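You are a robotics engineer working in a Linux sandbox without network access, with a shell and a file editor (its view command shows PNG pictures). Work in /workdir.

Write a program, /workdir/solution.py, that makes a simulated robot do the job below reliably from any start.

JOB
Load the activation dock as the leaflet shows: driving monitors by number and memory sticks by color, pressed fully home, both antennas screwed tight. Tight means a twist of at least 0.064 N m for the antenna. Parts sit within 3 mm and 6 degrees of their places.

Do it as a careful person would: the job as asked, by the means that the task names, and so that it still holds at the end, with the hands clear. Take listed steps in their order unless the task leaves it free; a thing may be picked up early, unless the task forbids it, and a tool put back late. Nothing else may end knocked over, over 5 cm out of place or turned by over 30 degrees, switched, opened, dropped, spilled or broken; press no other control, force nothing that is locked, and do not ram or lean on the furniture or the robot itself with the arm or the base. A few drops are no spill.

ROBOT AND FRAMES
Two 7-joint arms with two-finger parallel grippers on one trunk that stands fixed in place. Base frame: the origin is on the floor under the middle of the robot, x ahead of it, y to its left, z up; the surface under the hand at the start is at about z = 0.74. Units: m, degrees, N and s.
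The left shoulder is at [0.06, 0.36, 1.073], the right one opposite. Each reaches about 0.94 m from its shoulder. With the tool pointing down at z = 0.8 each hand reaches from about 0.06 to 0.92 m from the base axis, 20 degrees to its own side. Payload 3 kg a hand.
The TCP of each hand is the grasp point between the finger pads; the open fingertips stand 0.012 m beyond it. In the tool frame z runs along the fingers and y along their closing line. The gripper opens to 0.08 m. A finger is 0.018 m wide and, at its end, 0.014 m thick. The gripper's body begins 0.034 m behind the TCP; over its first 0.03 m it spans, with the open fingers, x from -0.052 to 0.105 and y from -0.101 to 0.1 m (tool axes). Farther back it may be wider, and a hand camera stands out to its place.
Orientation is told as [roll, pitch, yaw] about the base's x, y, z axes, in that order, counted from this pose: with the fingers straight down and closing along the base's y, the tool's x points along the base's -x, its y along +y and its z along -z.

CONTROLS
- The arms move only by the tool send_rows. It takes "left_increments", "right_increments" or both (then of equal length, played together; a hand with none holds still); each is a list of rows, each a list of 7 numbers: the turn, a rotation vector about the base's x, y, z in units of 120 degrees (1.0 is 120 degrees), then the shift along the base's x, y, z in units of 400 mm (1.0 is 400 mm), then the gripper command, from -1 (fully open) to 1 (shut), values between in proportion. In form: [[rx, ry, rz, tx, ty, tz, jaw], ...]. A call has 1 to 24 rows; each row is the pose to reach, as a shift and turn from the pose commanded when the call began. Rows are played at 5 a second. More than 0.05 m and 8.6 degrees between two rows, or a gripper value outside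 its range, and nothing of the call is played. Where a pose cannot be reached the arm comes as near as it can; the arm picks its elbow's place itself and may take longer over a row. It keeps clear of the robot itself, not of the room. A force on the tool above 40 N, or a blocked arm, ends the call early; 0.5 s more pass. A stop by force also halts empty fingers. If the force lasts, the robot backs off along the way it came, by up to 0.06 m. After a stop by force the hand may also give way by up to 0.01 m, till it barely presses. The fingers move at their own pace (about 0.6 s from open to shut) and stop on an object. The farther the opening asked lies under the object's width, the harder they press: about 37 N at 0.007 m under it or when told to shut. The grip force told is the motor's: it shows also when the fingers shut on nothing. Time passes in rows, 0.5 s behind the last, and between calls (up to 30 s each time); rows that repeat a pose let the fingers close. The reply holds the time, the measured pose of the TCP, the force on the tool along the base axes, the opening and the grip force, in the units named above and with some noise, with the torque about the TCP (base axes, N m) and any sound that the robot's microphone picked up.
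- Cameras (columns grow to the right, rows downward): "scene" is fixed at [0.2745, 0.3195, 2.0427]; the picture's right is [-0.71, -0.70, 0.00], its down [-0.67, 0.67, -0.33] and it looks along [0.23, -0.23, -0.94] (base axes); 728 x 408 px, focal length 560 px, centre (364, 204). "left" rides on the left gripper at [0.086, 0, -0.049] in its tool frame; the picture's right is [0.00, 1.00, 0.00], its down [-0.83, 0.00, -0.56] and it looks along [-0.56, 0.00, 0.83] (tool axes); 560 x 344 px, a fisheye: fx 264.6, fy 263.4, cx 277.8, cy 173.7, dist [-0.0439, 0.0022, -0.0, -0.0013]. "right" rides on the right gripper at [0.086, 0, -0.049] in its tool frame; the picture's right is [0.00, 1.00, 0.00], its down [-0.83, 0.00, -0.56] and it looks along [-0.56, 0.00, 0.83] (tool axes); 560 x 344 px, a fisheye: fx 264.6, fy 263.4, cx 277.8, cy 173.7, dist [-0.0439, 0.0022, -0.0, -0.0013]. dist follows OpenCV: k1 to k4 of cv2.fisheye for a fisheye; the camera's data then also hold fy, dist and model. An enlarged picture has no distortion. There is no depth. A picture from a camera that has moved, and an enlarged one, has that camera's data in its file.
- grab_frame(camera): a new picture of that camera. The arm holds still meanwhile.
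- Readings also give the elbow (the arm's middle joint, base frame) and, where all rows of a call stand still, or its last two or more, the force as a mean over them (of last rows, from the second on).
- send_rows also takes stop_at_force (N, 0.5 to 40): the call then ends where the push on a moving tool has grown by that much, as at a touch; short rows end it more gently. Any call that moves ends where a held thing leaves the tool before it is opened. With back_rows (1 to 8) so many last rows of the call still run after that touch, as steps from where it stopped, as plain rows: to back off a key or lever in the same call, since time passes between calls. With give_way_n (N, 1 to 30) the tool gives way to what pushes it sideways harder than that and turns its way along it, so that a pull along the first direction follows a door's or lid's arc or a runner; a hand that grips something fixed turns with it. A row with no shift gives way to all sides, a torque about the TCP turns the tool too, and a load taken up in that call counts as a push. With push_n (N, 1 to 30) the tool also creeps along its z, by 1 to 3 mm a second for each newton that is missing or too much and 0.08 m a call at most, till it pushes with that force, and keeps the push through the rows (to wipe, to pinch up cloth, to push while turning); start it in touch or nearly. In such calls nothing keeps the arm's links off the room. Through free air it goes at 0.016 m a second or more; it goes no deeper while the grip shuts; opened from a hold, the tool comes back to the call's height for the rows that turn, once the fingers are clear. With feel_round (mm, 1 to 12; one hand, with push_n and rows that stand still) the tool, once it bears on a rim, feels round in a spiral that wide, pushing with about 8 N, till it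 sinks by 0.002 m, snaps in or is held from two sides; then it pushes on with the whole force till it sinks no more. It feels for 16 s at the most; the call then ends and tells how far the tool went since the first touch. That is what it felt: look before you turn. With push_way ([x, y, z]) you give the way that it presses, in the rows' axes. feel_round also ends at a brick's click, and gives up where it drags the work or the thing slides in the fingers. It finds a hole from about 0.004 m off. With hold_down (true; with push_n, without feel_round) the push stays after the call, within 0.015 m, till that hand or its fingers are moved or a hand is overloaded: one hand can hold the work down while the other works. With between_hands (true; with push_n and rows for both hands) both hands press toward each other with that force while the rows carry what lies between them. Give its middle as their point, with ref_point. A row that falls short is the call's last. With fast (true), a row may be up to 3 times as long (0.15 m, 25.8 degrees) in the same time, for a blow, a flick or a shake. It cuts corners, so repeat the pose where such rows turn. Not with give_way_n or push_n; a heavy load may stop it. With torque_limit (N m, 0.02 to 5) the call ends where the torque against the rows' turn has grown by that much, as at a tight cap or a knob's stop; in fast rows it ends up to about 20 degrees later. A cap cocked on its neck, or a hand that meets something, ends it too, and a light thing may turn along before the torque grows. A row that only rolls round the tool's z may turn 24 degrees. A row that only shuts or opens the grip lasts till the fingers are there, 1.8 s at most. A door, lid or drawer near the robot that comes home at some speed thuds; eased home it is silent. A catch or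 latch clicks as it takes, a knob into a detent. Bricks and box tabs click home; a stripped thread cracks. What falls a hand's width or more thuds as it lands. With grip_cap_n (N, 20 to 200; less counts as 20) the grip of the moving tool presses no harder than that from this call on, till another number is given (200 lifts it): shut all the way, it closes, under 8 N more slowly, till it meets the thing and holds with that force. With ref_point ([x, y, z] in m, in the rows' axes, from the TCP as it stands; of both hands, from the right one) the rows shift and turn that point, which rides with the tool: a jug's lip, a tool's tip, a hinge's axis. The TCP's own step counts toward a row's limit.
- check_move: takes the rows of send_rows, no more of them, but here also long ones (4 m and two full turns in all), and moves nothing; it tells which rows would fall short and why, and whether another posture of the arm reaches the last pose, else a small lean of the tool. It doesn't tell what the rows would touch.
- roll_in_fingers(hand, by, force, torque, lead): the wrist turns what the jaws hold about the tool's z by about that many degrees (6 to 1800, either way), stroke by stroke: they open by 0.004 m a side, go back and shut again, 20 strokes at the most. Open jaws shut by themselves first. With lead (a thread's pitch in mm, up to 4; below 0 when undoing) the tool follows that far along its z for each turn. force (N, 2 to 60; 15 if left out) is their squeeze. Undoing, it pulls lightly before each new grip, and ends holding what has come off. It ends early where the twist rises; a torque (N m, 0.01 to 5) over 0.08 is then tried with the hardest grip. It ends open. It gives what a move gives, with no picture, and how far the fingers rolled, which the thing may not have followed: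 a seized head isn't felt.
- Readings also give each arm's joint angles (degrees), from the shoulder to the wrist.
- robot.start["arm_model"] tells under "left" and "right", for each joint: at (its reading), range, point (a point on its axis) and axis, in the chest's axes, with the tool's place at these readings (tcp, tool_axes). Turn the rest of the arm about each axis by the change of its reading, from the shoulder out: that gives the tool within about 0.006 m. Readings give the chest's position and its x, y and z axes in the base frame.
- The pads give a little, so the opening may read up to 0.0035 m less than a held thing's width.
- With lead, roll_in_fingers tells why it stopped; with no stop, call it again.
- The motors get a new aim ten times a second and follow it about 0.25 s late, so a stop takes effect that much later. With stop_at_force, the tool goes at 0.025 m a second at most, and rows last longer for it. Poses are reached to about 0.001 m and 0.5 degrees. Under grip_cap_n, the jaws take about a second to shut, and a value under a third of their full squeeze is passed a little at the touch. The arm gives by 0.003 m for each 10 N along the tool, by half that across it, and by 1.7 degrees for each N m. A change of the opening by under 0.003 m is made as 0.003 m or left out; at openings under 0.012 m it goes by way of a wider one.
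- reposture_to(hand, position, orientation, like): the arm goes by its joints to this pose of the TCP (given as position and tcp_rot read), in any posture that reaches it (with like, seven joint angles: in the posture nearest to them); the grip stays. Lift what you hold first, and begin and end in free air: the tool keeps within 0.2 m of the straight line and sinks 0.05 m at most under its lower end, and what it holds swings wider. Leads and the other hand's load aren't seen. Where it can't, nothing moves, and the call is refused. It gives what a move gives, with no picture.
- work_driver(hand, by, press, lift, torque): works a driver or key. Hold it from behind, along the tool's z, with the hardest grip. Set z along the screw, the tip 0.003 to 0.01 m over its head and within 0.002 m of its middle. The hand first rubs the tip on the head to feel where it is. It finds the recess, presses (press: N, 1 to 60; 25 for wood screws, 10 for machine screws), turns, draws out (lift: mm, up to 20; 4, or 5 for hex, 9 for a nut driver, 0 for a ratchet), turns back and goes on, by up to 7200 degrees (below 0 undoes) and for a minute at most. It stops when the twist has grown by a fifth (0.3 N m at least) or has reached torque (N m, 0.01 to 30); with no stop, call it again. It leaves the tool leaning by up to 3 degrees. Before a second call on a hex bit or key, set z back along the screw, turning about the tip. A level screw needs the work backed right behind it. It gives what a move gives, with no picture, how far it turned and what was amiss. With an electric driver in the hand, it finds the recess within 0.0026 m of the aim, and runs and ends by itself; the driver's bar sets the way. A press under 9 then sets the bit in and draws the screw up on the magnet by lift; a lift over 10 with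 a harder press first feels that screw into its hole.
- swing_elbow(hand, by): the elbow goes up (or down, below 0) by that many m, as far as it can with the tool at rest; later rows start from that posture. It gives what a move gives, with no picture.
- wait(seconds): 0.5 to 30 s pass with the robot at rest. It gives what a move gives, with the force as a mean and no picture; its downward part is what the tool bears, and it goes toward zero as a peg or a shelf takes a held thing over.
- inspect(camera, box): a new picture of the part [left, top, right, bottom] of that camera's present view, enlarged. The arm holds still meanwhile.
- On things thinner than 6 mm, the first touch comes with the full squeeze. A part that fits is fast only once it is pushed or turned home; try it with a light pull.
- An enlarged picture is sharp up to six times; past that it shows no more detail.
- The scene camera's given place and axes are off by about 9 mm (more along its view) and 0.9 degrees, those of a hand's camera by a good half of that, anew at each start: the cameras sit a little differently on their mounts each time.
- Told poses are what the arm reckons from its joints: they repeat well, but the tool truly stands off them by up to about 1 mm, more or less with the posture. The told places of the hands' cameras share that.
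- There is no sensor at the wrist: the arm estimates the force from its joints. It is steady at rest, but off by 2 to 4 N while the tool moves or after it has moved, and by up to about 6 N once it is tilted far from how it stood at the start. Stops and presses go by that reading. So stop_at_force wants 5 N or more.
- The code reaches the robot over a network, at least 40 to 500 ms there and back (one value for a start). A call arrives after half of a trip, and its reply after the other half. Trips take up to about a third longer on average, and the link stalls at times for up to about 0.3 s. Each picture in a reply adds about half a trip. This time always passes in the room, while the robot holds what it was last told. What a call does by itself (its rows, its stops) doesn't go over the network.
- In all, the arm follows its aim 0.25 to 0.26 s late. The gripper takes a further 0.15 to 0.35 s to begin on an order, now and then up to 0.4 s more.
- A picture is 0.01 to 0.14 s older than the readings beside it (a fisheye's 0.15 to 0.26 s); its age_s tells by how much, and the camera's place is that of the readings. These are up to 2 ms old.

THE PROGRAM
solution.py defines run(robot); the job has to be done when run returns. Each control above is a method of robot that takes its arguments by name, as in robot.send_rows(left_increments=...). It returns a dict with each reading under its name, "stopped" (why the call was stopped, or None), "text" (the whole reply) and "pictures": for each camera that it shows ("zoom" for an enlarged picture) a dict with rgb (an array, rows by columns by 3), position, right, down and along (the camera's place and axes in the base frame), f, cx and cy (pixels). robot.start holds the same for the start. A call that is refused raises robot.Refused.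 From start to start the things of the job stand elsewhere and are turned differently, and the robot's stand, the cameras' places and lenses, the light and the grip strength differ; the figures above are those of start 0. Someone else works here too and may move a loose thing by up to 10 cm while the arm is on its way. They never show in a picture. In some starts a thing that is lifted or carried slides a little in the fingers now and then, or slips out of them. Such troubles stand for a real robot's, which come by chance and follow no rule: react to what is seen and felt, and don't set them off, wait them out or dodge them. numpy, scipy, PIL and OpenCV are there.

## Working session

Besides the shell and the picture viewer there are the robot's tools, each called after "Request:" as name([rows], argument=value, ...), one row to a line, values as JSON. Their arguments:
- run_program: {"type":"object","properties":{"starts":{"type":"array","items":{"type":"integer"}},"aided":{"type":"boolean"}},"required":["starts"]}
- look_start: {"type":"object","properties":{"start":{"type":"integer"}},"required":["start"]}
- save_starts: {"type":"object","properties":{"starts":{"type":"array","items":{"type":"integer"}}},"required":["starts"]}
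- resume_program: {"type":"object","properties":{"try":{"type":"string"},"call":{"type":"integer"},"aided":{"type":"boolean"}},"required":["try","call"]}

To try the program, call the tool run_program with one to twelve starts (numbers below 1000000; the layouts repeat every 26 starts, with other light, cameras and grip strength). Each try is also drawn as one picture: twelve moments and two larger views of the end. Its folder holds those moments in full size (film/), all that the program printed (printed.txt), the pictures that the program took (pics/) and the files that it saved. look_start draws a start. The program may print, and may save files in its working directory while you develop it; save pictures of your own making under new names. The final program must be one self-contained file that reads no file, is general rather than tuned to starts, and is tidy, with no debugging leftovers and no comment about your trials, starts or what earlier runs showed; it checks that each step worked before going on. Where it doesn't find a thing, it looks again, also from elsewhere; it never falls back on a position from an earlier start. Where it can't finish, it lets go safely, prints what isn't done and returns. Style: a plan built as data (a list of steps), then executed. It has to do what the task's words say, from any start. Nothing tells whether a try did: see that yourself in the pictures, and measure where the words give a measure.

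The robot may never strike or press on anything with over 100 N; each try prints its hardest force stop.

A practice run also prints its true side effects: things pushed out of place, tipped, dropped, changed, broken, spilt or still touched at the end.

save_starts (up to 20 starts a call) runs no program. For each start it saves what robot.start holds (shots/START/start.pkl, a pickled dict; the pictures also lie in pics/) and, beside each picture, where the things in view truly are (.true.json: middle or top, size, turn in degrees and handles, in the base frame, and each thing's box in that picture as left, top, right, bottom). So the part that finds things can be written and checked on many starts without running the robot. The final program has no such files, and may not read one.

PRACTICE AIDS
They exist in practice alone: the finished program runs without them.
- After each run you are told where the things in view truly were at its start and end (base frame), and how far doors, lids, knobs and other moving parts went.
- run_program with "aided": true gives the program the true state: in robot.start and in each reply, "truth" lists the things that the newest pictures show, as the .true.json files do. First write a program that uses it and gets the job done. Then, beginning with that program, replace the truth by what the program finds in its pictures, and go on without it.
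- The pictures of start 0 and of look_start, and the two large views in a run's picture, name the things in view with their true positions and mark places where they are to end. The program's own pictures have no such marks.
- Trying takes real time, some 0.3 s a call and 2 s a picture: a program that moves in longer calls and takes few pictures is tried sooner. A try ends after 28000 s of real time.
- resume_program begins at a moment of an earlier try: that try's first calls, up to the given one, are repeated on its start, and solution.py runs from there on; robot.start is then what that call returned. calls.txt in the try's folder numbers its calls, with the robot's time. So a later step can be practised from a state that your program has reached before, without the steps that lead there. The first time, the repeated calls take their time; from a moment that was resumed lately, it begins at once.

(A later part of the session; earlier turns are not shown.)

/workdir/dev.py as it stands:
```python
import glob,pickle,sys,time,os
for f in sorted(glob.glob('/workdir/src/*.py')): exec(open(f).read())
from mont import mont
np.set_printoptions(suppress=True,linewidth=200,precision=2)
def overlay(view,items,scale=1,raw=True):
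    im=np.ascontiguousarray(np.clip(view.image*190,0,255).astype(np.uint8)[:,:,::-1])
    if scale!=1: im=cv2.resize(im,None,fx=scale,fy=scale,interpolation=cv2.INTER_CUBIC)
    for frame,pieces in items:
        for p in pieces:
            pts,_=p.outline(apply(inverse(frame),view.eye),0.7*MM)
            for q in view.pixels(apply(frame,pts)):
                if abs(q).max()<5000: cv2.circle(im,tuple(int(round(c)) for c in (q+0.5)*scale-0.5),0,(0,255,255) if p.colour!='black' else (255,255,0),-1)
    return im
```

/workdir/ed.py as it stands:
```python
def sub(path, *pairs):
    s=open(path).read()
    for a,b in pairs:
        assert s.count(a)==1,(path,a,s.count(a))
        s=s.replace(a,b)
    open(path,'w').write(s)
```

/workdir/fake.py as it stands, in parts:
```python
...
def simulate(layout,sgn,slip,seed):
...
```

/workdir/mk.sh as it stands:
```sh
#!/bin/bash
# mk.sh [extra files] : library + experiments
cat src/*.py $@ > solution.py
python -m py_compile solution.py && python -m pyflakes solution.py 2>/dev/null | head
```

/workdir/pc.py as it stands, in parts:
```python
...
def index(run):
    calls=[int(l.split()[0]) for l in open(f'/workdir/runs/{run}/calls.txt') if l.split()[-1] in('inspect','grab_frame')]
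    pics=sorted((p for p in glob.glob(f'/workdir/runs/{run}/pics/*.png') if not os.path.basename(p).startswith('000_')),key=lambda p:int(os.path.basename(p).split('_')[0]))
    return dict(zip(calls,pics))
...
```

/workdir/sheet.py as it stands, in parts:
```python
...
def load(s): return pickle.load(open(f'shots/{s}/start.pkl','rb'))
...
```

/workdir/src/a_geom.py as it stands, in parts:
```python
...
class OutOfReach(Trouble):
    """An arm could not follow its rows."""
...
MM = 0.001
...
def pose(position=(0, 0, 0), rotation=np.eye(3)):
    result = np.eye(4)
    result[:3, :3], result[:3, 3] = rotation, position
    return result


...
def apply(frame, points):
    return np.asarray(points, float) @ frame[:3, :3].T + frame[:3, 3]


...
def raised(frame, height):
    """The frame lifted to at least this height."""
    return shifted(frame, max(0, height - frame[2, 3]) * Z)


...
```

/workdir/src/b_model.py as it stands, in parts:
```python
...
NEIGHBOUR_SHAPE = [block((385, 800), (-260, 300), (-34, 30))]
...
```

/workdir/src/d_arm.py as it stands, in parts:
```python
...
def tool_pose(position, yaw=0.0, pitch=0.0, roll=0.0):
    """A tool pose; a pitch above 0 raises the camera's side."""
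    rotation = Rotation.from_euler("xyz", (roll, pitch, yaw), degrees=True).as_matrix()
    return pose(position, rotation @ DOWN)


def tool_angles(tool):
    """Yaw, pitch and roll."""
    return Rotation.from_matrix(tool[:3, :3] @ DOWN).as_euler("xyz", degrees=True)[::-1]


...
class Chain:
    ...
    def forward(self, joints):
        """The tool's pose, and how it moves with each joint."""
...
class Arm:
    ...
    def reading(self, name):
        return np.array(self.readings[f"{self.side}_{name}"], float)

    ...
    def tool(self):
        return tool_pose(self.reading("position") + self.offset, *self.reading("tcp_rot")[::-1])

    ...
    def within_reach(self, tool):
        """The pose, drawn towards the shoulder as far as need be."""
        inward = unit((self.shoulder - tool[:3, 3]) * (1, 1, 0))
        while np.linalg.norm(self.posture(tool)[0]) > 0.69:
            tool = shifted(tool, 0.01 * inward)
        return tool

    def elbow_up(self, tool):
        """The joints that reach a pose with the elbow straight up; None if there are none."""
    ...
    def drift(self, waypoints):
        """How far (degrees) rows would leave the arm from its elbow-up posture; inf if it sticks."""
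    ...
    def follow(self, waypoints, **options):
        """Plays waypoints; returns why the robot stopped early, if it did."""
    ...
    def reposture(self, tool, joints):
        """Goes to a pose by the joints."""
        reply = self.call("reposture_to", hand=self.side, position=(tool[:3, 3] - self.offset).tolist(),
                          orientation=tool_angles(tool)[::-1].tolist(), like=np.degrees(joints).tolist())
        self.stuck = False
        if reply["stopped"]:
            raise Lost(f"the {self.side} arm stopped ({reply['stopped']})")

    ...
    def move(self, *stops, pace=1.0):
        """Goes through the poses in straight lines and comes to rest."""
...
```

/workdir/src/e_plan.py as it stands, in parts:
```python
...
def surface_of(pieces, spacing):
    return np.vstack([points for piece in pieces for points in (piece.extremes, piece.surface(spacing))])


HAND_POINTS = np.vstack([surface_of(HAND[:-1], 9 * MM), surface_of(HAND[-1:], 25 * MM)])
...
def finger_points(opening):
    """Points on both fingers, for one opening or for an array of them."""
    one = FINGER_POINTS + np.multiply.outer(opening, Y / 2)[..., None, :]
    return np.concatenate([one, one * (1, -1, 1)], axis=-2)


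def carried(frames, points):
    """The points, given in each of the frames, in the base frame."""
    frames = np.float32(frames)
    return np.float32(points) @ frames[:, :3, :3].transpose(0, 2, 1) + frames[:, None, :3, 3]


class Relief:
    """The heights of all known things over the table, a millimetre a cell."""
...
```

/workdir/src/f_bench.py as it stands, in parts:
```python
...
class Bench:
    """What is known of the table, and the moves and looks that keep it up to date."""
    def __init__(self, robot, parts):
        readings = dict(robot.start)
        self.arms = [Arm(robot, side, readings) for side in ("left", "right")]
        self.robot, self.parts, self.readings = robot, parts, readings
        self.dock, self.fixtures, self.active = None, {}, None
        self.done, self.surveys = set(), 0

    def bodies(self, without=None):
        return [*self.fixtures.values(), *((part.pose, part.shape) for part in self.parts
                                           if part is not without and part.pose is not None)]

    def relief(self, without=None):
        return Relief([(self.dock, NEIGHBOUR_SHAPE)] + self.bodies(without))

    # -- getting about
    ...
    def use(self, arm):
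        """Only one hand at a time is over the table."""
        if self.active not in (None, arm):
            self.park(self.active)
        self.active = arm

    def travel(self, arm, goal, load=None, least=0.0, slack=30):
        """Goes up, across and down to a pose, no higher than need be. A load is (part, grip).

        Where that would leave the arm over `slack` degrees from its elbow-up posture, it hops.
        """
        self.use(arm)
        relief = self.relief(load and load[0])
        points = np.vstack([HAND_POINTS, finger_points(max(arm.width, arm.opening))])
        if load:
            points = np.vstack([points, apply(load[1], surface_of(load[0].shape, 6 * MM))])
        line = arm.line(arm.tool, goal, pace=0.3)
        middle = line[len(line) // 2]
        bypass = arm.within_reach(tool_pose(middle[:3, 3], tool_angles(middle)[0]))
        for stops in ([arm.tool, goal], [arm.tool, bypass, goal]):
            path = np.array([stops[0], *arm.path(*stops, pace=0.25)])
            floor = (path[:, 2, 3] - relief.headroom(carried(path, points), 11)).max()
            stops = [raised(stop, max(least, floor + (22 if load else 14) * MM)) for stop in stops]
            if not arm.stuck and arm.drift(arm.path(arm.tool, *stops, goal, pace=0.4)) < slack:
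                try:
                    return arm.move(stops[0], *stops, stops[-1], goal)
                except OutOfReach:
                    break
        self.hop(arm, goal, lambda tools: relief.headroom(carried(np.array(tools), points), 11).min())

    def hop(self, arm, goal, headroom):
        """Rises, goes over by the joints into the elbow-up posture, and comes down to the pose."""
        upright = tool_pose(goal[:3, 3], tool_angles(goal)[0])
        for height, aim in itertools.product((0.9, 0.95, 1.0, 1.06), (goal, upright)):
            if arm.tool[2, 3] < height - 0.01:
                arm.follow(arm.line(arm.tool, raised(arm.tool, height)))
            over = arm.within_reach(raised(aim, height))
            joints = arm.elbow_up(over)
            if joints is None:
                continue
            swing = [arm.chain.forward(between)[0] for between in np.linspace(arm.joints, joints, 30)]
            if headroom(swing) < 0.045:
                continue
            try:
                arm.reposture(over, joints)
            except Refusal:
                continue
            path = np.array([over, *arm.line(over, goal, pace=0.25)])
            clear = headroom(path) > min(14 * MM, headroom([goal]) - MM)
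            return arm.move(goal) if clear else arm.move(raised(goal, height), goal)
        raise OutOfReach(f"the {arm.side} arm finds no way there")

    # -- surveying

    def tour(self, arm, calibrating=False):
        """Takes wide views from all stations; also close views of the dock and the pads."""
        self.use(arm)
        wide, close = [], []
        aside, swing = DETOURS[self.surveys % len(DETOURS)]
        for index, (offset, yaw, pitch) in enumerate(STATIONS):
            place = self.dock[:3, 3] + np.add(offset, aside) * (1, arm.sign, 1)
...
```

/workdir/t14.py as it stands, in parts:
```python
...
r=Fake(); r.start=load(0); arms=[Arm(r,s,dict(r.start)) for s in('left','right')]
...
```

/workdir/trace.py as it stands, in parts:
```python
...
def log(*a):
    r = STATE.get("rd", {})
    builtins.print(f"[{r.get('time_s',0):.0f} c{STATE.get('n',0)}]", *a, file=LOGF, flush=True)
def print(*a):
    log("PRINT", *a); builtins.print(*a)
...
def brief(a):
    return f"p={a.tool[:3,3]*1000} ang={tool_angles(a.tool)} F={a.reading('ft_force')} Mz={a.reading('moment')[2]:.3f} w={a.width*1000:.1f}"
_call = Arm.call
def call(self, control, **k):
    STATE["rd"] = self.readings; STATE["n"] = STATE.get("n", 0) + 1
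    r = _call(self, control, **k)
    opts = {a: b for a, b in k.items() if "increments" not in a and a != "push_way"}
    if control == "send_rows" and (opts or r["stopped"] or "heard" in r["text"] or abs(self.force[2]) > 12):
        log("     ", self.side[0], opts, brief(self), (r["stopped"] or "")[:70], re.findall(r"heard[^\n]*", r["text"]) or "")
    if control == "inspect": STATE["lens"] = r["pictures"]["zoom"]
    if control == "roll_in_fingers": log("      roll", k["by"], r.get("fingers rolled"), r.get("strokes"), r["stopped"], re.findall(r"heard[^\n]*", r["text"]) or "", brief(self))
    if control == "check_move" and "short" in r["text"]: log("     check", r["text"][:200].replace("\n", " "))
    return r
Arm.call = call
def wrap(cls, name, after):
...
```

```bash
cd /workdir; cat fake.py; cat sh.sh
```

```text
import dev
from t14 import *
from collections import Counter
class Ref(Exception): pass
class Rob:
    Refused=Ref
    def __init__(s,layout,sgn,slip,seed):
        s.start=load(layout); s.rd={k:v for k,v in s.start.items() if k!='pictures'}; s.t=0; s.C=Counter(); s.rng=np.random.default_rng(seed); s.slip=slip
        s.ch={a:Chain(s.start['arm_model'][a],s.start['chest position']) for a in('left','right')}
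        s.q={a:np.radians(s.start[a+'_joint angles']) for a in s.ch}; s.cmd={a:s.ch[a].forward(s.q[a])[0] for a in s.ch}
        s.w={a:0.08 for a in s.ch}; s.held=None; s.dock,s.fixed,s.parts=scene(layout,sgn); s.true={p:p.pose for p in s.parts}; s.low=9; s.log=[]; s.countdown=None
    def out(s,text='',stopped=None,**k):
        for a in s.ch:
            T=s.ch[a].forward(s.q[a])[0]; h=bool(s.held and s.held[0]==a)
            s.rd.update({a+'_position':T[:3,3],a+'_tcp_rot':tool_angles(T)[::-1],a+'_joint angles':np.degrees(s.q[a]),a+'_width':s.w[a],a+'_grasp_force':20*h})
        s.t+=0.3; return {**s.rd,'time_s':s.t,'text':text,'stopped':stopped,**k}
    def links(s,a):
        c=s.ch[a]; q=s.q[a]; fr=np.eye(4); P=[]
        for p,ax,d in zip(c.points,c.axes,q-c.zero):
            P.append(apply(fr,p)); R=turn(ax,np.degrees(d)); fr=fr@pose(p-R@p,R)
        P=np.array(P); pts=np.array([P[3],P[4],(P[3]+P[4])/2]); 
        over=np.array([s.rel.under(p+np.array([[0,0,0],[.04,0,0],[-.04,0,0],[0,.04,0],[0,-.04,0]]),11).max() if p[0]>s.dock[0,3]-0.31 else 0.3 for p in pts])
        return (pts[:,2]-0.07-over).min()
    def drop(s,p,near):
        rel=Relief(s.fixed+[(f,q.shape) for q,f in s.true.items() if q is not p])
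        for k in range(2000):
            att=[turn(X,90),turn(X,-90),turn(X,90),turn(Y,90),np.eye(3)][s.rng.integers(5 if p.number else 4 if not p.round else 2)]
            f=pose(near+s.rng.normal(0,0.02+k*1e-4,3),turn(Z,s.rng.uniform(0,360))@att); pts=apply(f,surface_of(p.shape,3*MM))
            base=rel.under(f[:3,3],0); f[2,3]+=base-pts[:,2].min(); pts=apply(f,surface_of(p.shape,3*MM))
            if base<0.7745 and rel.headroom(pts,1)>-0.2*MM and f[0,3]>s.dock[0,3]-0.25 and f[1,3]<s.dock[1,3]+0.33: s.true[p]=f; return
    def send_rows(s,**k):
        a='left' if 'left_increments' in k else 'right'; rows=np.array(k[a+'_increments']); c=s.ch[a]; base=s.cmd[a]; text=''; s.C['rows']+=1
        d=np.diff(np.vstack([np.zeros(7),rows]),axis=0)
        if (np.linalg.norm(d[:,3:6],axis=1)*0.4>0.05).any() or (np.degrees(((RR:=Rotation.from_rotvec(np.radians(120*np.vstack([np.zeros(3),rows[:,:3]]))))[1:]*RR[:-1].inv()).magnitude())>8.6).any(): s.C['REFUSED']+=1; raise Ref('row steps')
        for r in rows:
            G=nudged(base,np.r_[r[3:6]*0.4,np.radians(r[:3]*120)]); s.cmd[a]=G; s.t+=0.2
            for _ in range(2): s.q[a]=np.clip(s.q[a]+c.step(s.q[a],G),*c.ranges.T)
            T=c.forward(s.q[a])[0]
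            if gap(T,G)[0]>0.005 or gap(T,G)[1]>2: text='out of reach'
            if s.held and s.countdown is not None and len(rows)>8:
                s.countdown-=1
                if s.countdown<0:
                    p=s.held[1]; s.held=None; s.countdown=None; s.drop(p,T[:3,3]); s.cmd[a]=T; s.C['slip']+=1; return s.out(stopped='the held thing left the tool')
        s.low=min(s.low,s.links(a)); o=(1-rows[-1,6])/2*0.08; s.t+=0.5; s.C['short']+=bool(text)
        if s.held and s.held[0]==a:
            if o>s.w[a]+0.002:
                p=s.held[1]; f=T@s.held[2]; s.held=None; s.w[a]=o
                if gap(f,p.home)[0]<0.02: s.true[p]=f if not p.round else shifted(p.home,0.004*Z*(not s.screwing)); s.true[p]=p.home if not p.round else s.true[p]
                elif np.abs(f[2,:3]).max()>0.98 and (p.number or abs(f[2,2])<0.5): s.true[p]=f
                else: s.drop(p,f[:3,3])
        else:
            if o<s.w[a]-0.003 and s.want and np.linalg.norm(s.true[s.want[0]][:3,3]-T[:3,3])<0.03 and o<s.want[1]:
                p=s.want[0]; s.held=(a,p,inverse(T)@s.true[p]); s.w[a]=s.want[1]; s.countdown=s.rng.integers(2,10) if s.rng.random()<s.slip and not s.screwing else None
            else: s.w[a]=o
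        if 'push_n' in k: text+=' snap'
        return s.out(text)
    def reposture_to(s,hand,position,orientation,like):
        G=tool_pose(position,*orientation[::-1]); q=np.radians(like); c=s.ch[hand]
        for _ in range(4): q=q+c.step(q,G)
        P=np.array([c.forward(x)[0][:3,3] for x in np.linspace(s.q[hand],q,30)]); u=P[-1]-P[0]; t=np.clip((P-P[0])@u/(u@u+1e-9),0,1)
        if np.linalg.norm(P-P[0]-t[:,None]*u,axis=1).max()>0.2 or P[:,2].min()<min(P[0,2],P[-1,2])-0.05: s.C['hopref']+=1; raise Ref('swing')
        s.q[hand]=q; s.cmd[hand]=G; s.t+=3; s.C['hop'+'L'*bool(s.held)]+=1; return s.out()
    def roll_in_fingers(s,**k): s.t+=5; return s.out(stopped='twist',**{'fingers rolled':10})
def simulate(layout,sgn,slip,seed):
    r=Rob(layout,sgn,slip,seed); r.want=None; r.screwing=False; msgs=[]
    dev.print=lambda *a:msgs.append(str(a[0]))
    b=Bench(r,r.parts); f=Fitter(b); b.dock=r.dock; r.rel=Relief(r.fixed)
    for a in b.arms: a.offsets=[np.zeros(3)]; b.park(a)
    b.readings.update(r.out())
    class V: pass
    def zoom(s,*a): v=V(); v.tool=s.tool; v.eye=(s.tool@CAMERA)[:3,3]; return v
    Arm.zoom=Arm.snap=zoom
    def survey(views=None):
        for a in sorted(b.arms,key=lambda a:a is not b.active): b.tour(a)
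        b.surveys+=1; r.t+=15
        for p in r.parts: p.pose=r.true[p]
    b.survey=survey
    dev.fit=lambda views,m,start,*a:(start,1.0)
    dev.refine=lambda views,st,p,bodies:(r.true[p],1.0 if gap(st,r.true[p])[0]<0.035 else 0)
    dev.search=lambda views,c,p,bodies:(p.pose,0)
    dev.read_number=lambda views,fr:(cur[0].number,fr); dev.plug_end=lambda v,fr,*a:fr
    survey(); b.fixtures={i:x for i,x in enumerate(r.fixed)}
    take=f.take; so=f.screw_on
    def tk(p,t): r.want=(p,t.width); r.screwing=False; r.C['pick']+=1; take(p,t)
    def sc(p): r.want=(p,0.013); r.screwing=True; so(p); r.true[p]=p.home; p.tight=True
    f.take=tk; f.screw_on=sc; cur=[None]
    for rnd in range(2):
        for p in r.parts: cur[0]=p; f.install(p)
    miss=[p for p in r.parts if p not in b.done]
    return r,b,miss,msgs
if __name__=='__main__':
    sgn,slip=int(sys.argv[1]),float(sys.argv[2]); seed=int(sys.argv[3])
    for s in (map(int,sys.argv[4:]) if len(sys.argv)>4 else range(26)):
        t0=time.time(); r,b,miss,msgs=simulate(s,sgn,slip,seed*100+s)
        print(s,'t%.0f'%r.t,'low%.0f'%(r.low*1000),*[f'{k}{v}' for k,v in r.C.items() if v and k!='rows'],[p.name for p in miss] or '',dict(Counter(m[:45] for m in msgs if 'slipped' not in m)) or '',flush=True)
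        for p in miss: pickle.dump((s,r.parts.index(p),r.dock,r.fixed,r.parts),open(f'/tmp/miss_{s}_{sgn}_{seed}_{r.parts.index(p)}.pkl','wb'))
#!/bin/bash
# sh.sh run [from to] : short trace
sed -e "s/'push_n'/push/; s/{'stop_at_force': 7.0}/low/; s/ Mz=[-0-9.]*//; s/cpu[0-9]*//; s/stopped in row \([0-9]*\) ([a-z]* hand): the force on the tool changed.*/touch/; s/  */ /g" runs/$1/trace.txt | awk -F'[c\\]]' -v a=${2:-0} -v b=${3:-99999} '{n=$2+0} n>=a && n<=b' | cut -c1-${W:-200}
```

```bash
cd /workdir; python - <<'E'
from ed import sub
sub('src/f_bench.py',
('''        self.done, self.surveys = set(), 0
''','''        self.done, self.surveys, self.reliefs = set(), 0, {}
'''),
('''        return Relief([(self.dock, NEIGHBOUR_SHAPE)] + self.bodies(without))
''','''        bodies = [(self.dock, NEIGHBOUR_SHAPE)] + self.bodies(without)
        key = np.array([frame for frame, _ in bodies]).tobytes()
        if key not in self.reliefs:
            self.reliefs = {**dict(list(self.reliefs.items())[-2:]), key: Relief(bodies)}
        return self.reliefs[key]
'''))
sub('trace.py',
('''    if control == "check_move" and "short" in r["text"]: log("     check", r["text"][:200].replace("\\n", " "))
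''','''    if control == "reposture_to": log("      hop", self.side[0], r["stopped"] or "", brief(self), "dq", (self.reading("joint angles") - k["like"]).round())
    if "out of reach" in r["text"]: log("      SHORT", self.side[0], brief(self), self.reading("joint angles"))
'''),
('''    r = _call(self, control, **k)
''','''    try: r = _call(self, control, **k)
    except Refusal as e: log("      REFUSED", str(e)[:200]); raise
'''))
E
./mk.sh trace.py; cat dev.py | head -30; (OMP_NUM_THREADS=1 timeout 500 python fake.py 1 0 0 1 3 9 12 20 > /tmp/f1.txt 2>&1 &); OMP_NUM_THREADS=1 timeout 500 python fake.py -1 0 0 21 23 24 25 2; cat /tmp/f1.txt
```

```text
import glob,pickle,sys,time,os
for f in sorted(glob.glob('/workdir/src/*.py')): exec(open(f).read())
from mont import mont
np.set_printoptions(suppress=True,linewidth=200,precision=2)
def overlay(view,items,scale=1,raw=True):
    im=np.ascontiguousarray(np.clip(view.image*190,0,255).astype(np.uint8)[:,:,::-1])
    if scale!=1: im=cv2.resize(im,None,fx=scale,fy=scale,interpolation=cv2.INTER_CUBIC)
    for frame,pieces in items:
        for p in pieces:
            pts,_=p.outline(apply(inverse(frame),view.eye),0.7*MM)
            for q in view.pixels(apply(frame,pts)):
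                if abs(q).max()<5000: cv2.circle(im,tuple(int(round(c)) for c in (q+0.5)*scale-0.5),0,(0,255,255) if p.colour!='black' else (255,255,0),-1)
    return im
21 t805 low114 hop15 pick14 hopL2  
23 t1034 low86 hop17 pick13 hopref6 hopL1  {'the right arm finds no way there': 1}
24 t1070 low113 pick16 hop17 hopL3  
25 t718 low97 pick13 hop10 hopL1  
2 t798 low94 pick14 hopL2 hop10  
1 t845 low132 hop18 pick15 hopref7 hopL2  {'the right arm finds no way there': 1}
3 t1019 low81 hop15 pick14 hopL2  
9 t705 low106 hop9 pick12  
12 t1174 low109 hop23 pick15  
```

```bash
cd /workdir; cat > t27.py <<'E'
from fake import *
_hop=Bench.hop
def hop(self,arm,goal,headroom):
    q0=np.degrees(arm.joints); t0=arm.tool; n0=self.robot.C['hopref']
    try: _hop(self,arm,goal,headroom)
    except OutOfReach as e: print('  FAIL',e); raise
    finally:
        if self.robot.C['hopref']>n0: print(arm.side,'from',t0[:3,3],tool_angles(t0),q0,'\n  to',goal[:3,3],tool_angles(goal),np.degrees(arm.elbow_up(goal)), self.robot.C['hopref']-n0, bool(self.robot.held))
Bench.hop=hop
simulate(int(sys.argv[1]),int(sys.argv[2]),0,0)
E
OMP_NUM_THREADS=1 python t27.py 1 1 > /tmp/f1.txt & OMP_NUM_THREADS=1 python t27.py 23 -1; wait; cat /tmp/f1.txt
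```

```text
  FAIL the right arm finds no way there
right from [ 0.58 -0.13  0.8 ] [90. 58. -0.] [ 77.31  64.88 -49.09  94.49  -1.49  72.5  -54.91] 
  to [ 0.59 -0.1   0.81] [80. 28. -0.] [ 31.45  38.4    0.   101.69 -23.62  61.44 -33.19] 6 False
  FAIL the right arm finds no way there
right from [ 0.54 -0.01  0.8 ] [120.  58.   0.] [ 89.42  57.87 -44.86 102.13 -18.05  58.09 -54.47] 
  to [0.55 0.01 0.82] [80. 15.  0.] [ 39.14  36.42   0.   103.69 -12.4   52.   -32.18] 7 False
```

```bash
cd /workdir; grep -l swing_elbow runs/*/calls.txt | head; grep -h swing_elbow runs/*/calls.txt | head -5; grep -l reposture_to runs/*/calls.txt | head; cat body.py | head -40; cat runs/023*/printed.txt | head -40
```

```text
runs/004_start3/calls.txt
runs/023_start10/calls.txt
runs/023_start12/calls.txt
runs/023_start23/calls.txt
runs/023_start24/calls.txt
runs/023_start3/calls.txt
runs/023_start9/calls.txt
def run(robot):
    seed=int(robot.start["pictures"]["scene"]["rgb"].sum())%100000; rng=np.random.default_rng(seed)
    b=Bench(robot,[]); L=[]
    for a in b.arms: b.park(a)
    a=b.arms[seed%2]; home=a.reading("joint angles"); park=a.tool
    def note(kind,r,**k):
        L.append(dict(kind=kind,side=a.side,q=a.reading("joint angles"),pos=a.reading("position"),rot=a.reading("tcp_rot"),t=a.readings["time_s"],text=r["text"],stopped=r.get("stopped"),keys=[x for x in r if "left" not in x and "right" not in x],**k))
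    note("start",a.call("wait",seconds=0.5),model=robot.start["arm_model"],chest=robot.start["chest position"])
    while a.readings["time_s"]<190:
        while True:
            goal=tool_pose((rng.uniform(0.44,0.70),a.sign*rng.uniform(-0.15,0.38),0.93),rng.uniform(-180,180),rng.choice([0,0,-16,16,-32,28,58,-40,50,66]))
            if a.strain(goal)<0.9: break
        way=a.line(a.tool,goal)[:24]; goal=way[-1]
        try:
            rows=a.rows(way); note("check",a.call("check_move",**{a.side+"_increments":rows}),rows=rows)
            n=3 if rng.random()<0.7 else 24
            for i in range(0,len(way),n):
                rows=a.rows(way[i:i+n]); note("move",a.call("send_rows",**{a.side+"_increments":rows}),rows=rows,goal=way[i:i+n][-1])
        except Trouble as e: L.append(dict(kind="refused",text=str(e)))
        note("rest",a.call("wait",seconds=0.5))
        if gap(a.tool,goal)[0]>0.005 or gap(a.tool,goal)[1]>3 or rng.random()<0.12:
            try: note("reposture",a.call("reposture_to",hand=a.side,position=[float(x) for x in park[:3,3]],orientation=[0,0,0],like=[float(x) for x in home]))
            except Trouble as e: L.append(dict(kind="refused",text=str(e)))
        pickle.dump(L,open("probe.pkl","wb"))
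```

```bash
cd /workdir; python - <<'E'
import re
s=open('src/f_bench.py').read()
a=s.index('    def travel(self'); b=s.index('    # -- surveying')
s=s[:a]+'''    def travel(self, arm, goal, load=None, least=0.0, slack=30):
        """Goes up, across and down to a pose. A load is (part, grip).

        Where straight rows would leave the arm over `slack` degrees from its elbow-up posture, it hops.
        """
        self.use(arm)
        relief = self.relief(load and load[0])
        points = np.vstack([HAND_POINTS, finger_points(max(arm.width, arm.opening))])
        if load:
            points = np.vstack([points, apply(load[1], surface_of(load[0].shape, 6 * MM))])

        def headroom(tools):
            return relief.headroom(carried(np.array(tools), points), 11) - (8 * MM if load else 0)

        if not (self.glide(arm, goal, headroom, least, slack) or self.hop(arm, goal, headroom)
                or self.glide(arm, goal, headroom, least, 180)):
            raise OutOfReach(f"the {arm.side} arm finds no way there")

    @staticmethod
    def glide(arm, goal, headroom, least, slack):
        """Goes to the pose by straight rows, no higher than need be; returns whether it could."""
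        line = arm.line(arm.tool, goal, pace=0.3)
        middle = line[len(line) // 2]
        bypass = arm.within_reach(tool_pose(middle[:3, 3], tool_angles(middle)[0]))
        for stops in ([arm.tool, goal], [arm.tool, bypass, goal]):
            path = np.array([stops[0], *arm.path(*stops, pace=0.25)])
            height = max(least, (path[:, 2, 3] - headroom(path)).max() + 14 * MM)
            stops = [raised(stop, height) for stop in stops]
            if not arm.stuck and arm.drift(arm.path(arm.tool, *stops, goal, pace=0.4)) < slack:
                try:
                    arm.move(stops[0], *stops, stops[-1], goal)
                    return True
                except OutOfReach:
                    break
        return False

    @staticmethod
    def hop(arm, goal, headroom):
        """Rises, goes by the joints into the elbow-up posture and comes down; returns whether it could."""
        upright = tool_pose(goal[:3, 3], tool_angles(goal)[0])
        for height, aim in itertools.product((0.9, 0.95, 1.0, 1.06), (goal, upright)):
            if arm.tool[2, 3] < height - 0.01:
                arm.follow(arm.line(arm.tool, raised(arm.tool, height)))
            over = arm.within_reach(raised(aim, height))
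            joints = arm.elbow_up(over)
            if joints is None:
                continue
            swing = [arm.chain.forward(between)[0] for between in np.linspace(arm.joints, joints, 30)]
            if headroom(swing).min() < 0.04:
                continue
            try:
                arm.reposture(over, joints)
            except Refusal:
                continue
            descent = headroom([over, *arm.line(over, goal, pace=0.25)])
            clear = descent.min() > min(14 * MM, descent[-1] - MM)
            arm.move(*([goal] if clear else [raised(goal, height), goal]))
            return True
        arm.stuck = False
        return False

'''+s[b:]
open('src/f_bench.py','w').write(s)
E
./mk.sh trace.py; (OMP_NUM_THREADS=1 python fake.py 1 0 0 1 20 > /tmp/f1.txt 2>&1 &);  OMP_NUM_THREADS=1 python fake.py -1 0 0 23 12; cat /tmp/f1.txt
```

```text
23 t1017 low69 hop9 pick13 hopref6 hopL1  
12 t1161 low99 pick15 hop22 hopref5 hopL1  
1 t842 low132 hop19 pick15 hopref7 hopL2  
```

```bash
cd /workdir; mkdir -p /tmp/fk && rm -rf /tmp/fk/* /tmp/miss_*; cp -r src /tmp/fk/src; (nohup sh -c 'OMP_NUM_THREADS=1 python fake.py 1 0.3 1 > /tmp/fa.txt 2>&1; OMP_NUM_THREADS=1 python fake.py -1 0.3 2 > /tmp/fb.txt 2>&1' >/dev/null 2>&1 &)
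```

```text
(no output)
```

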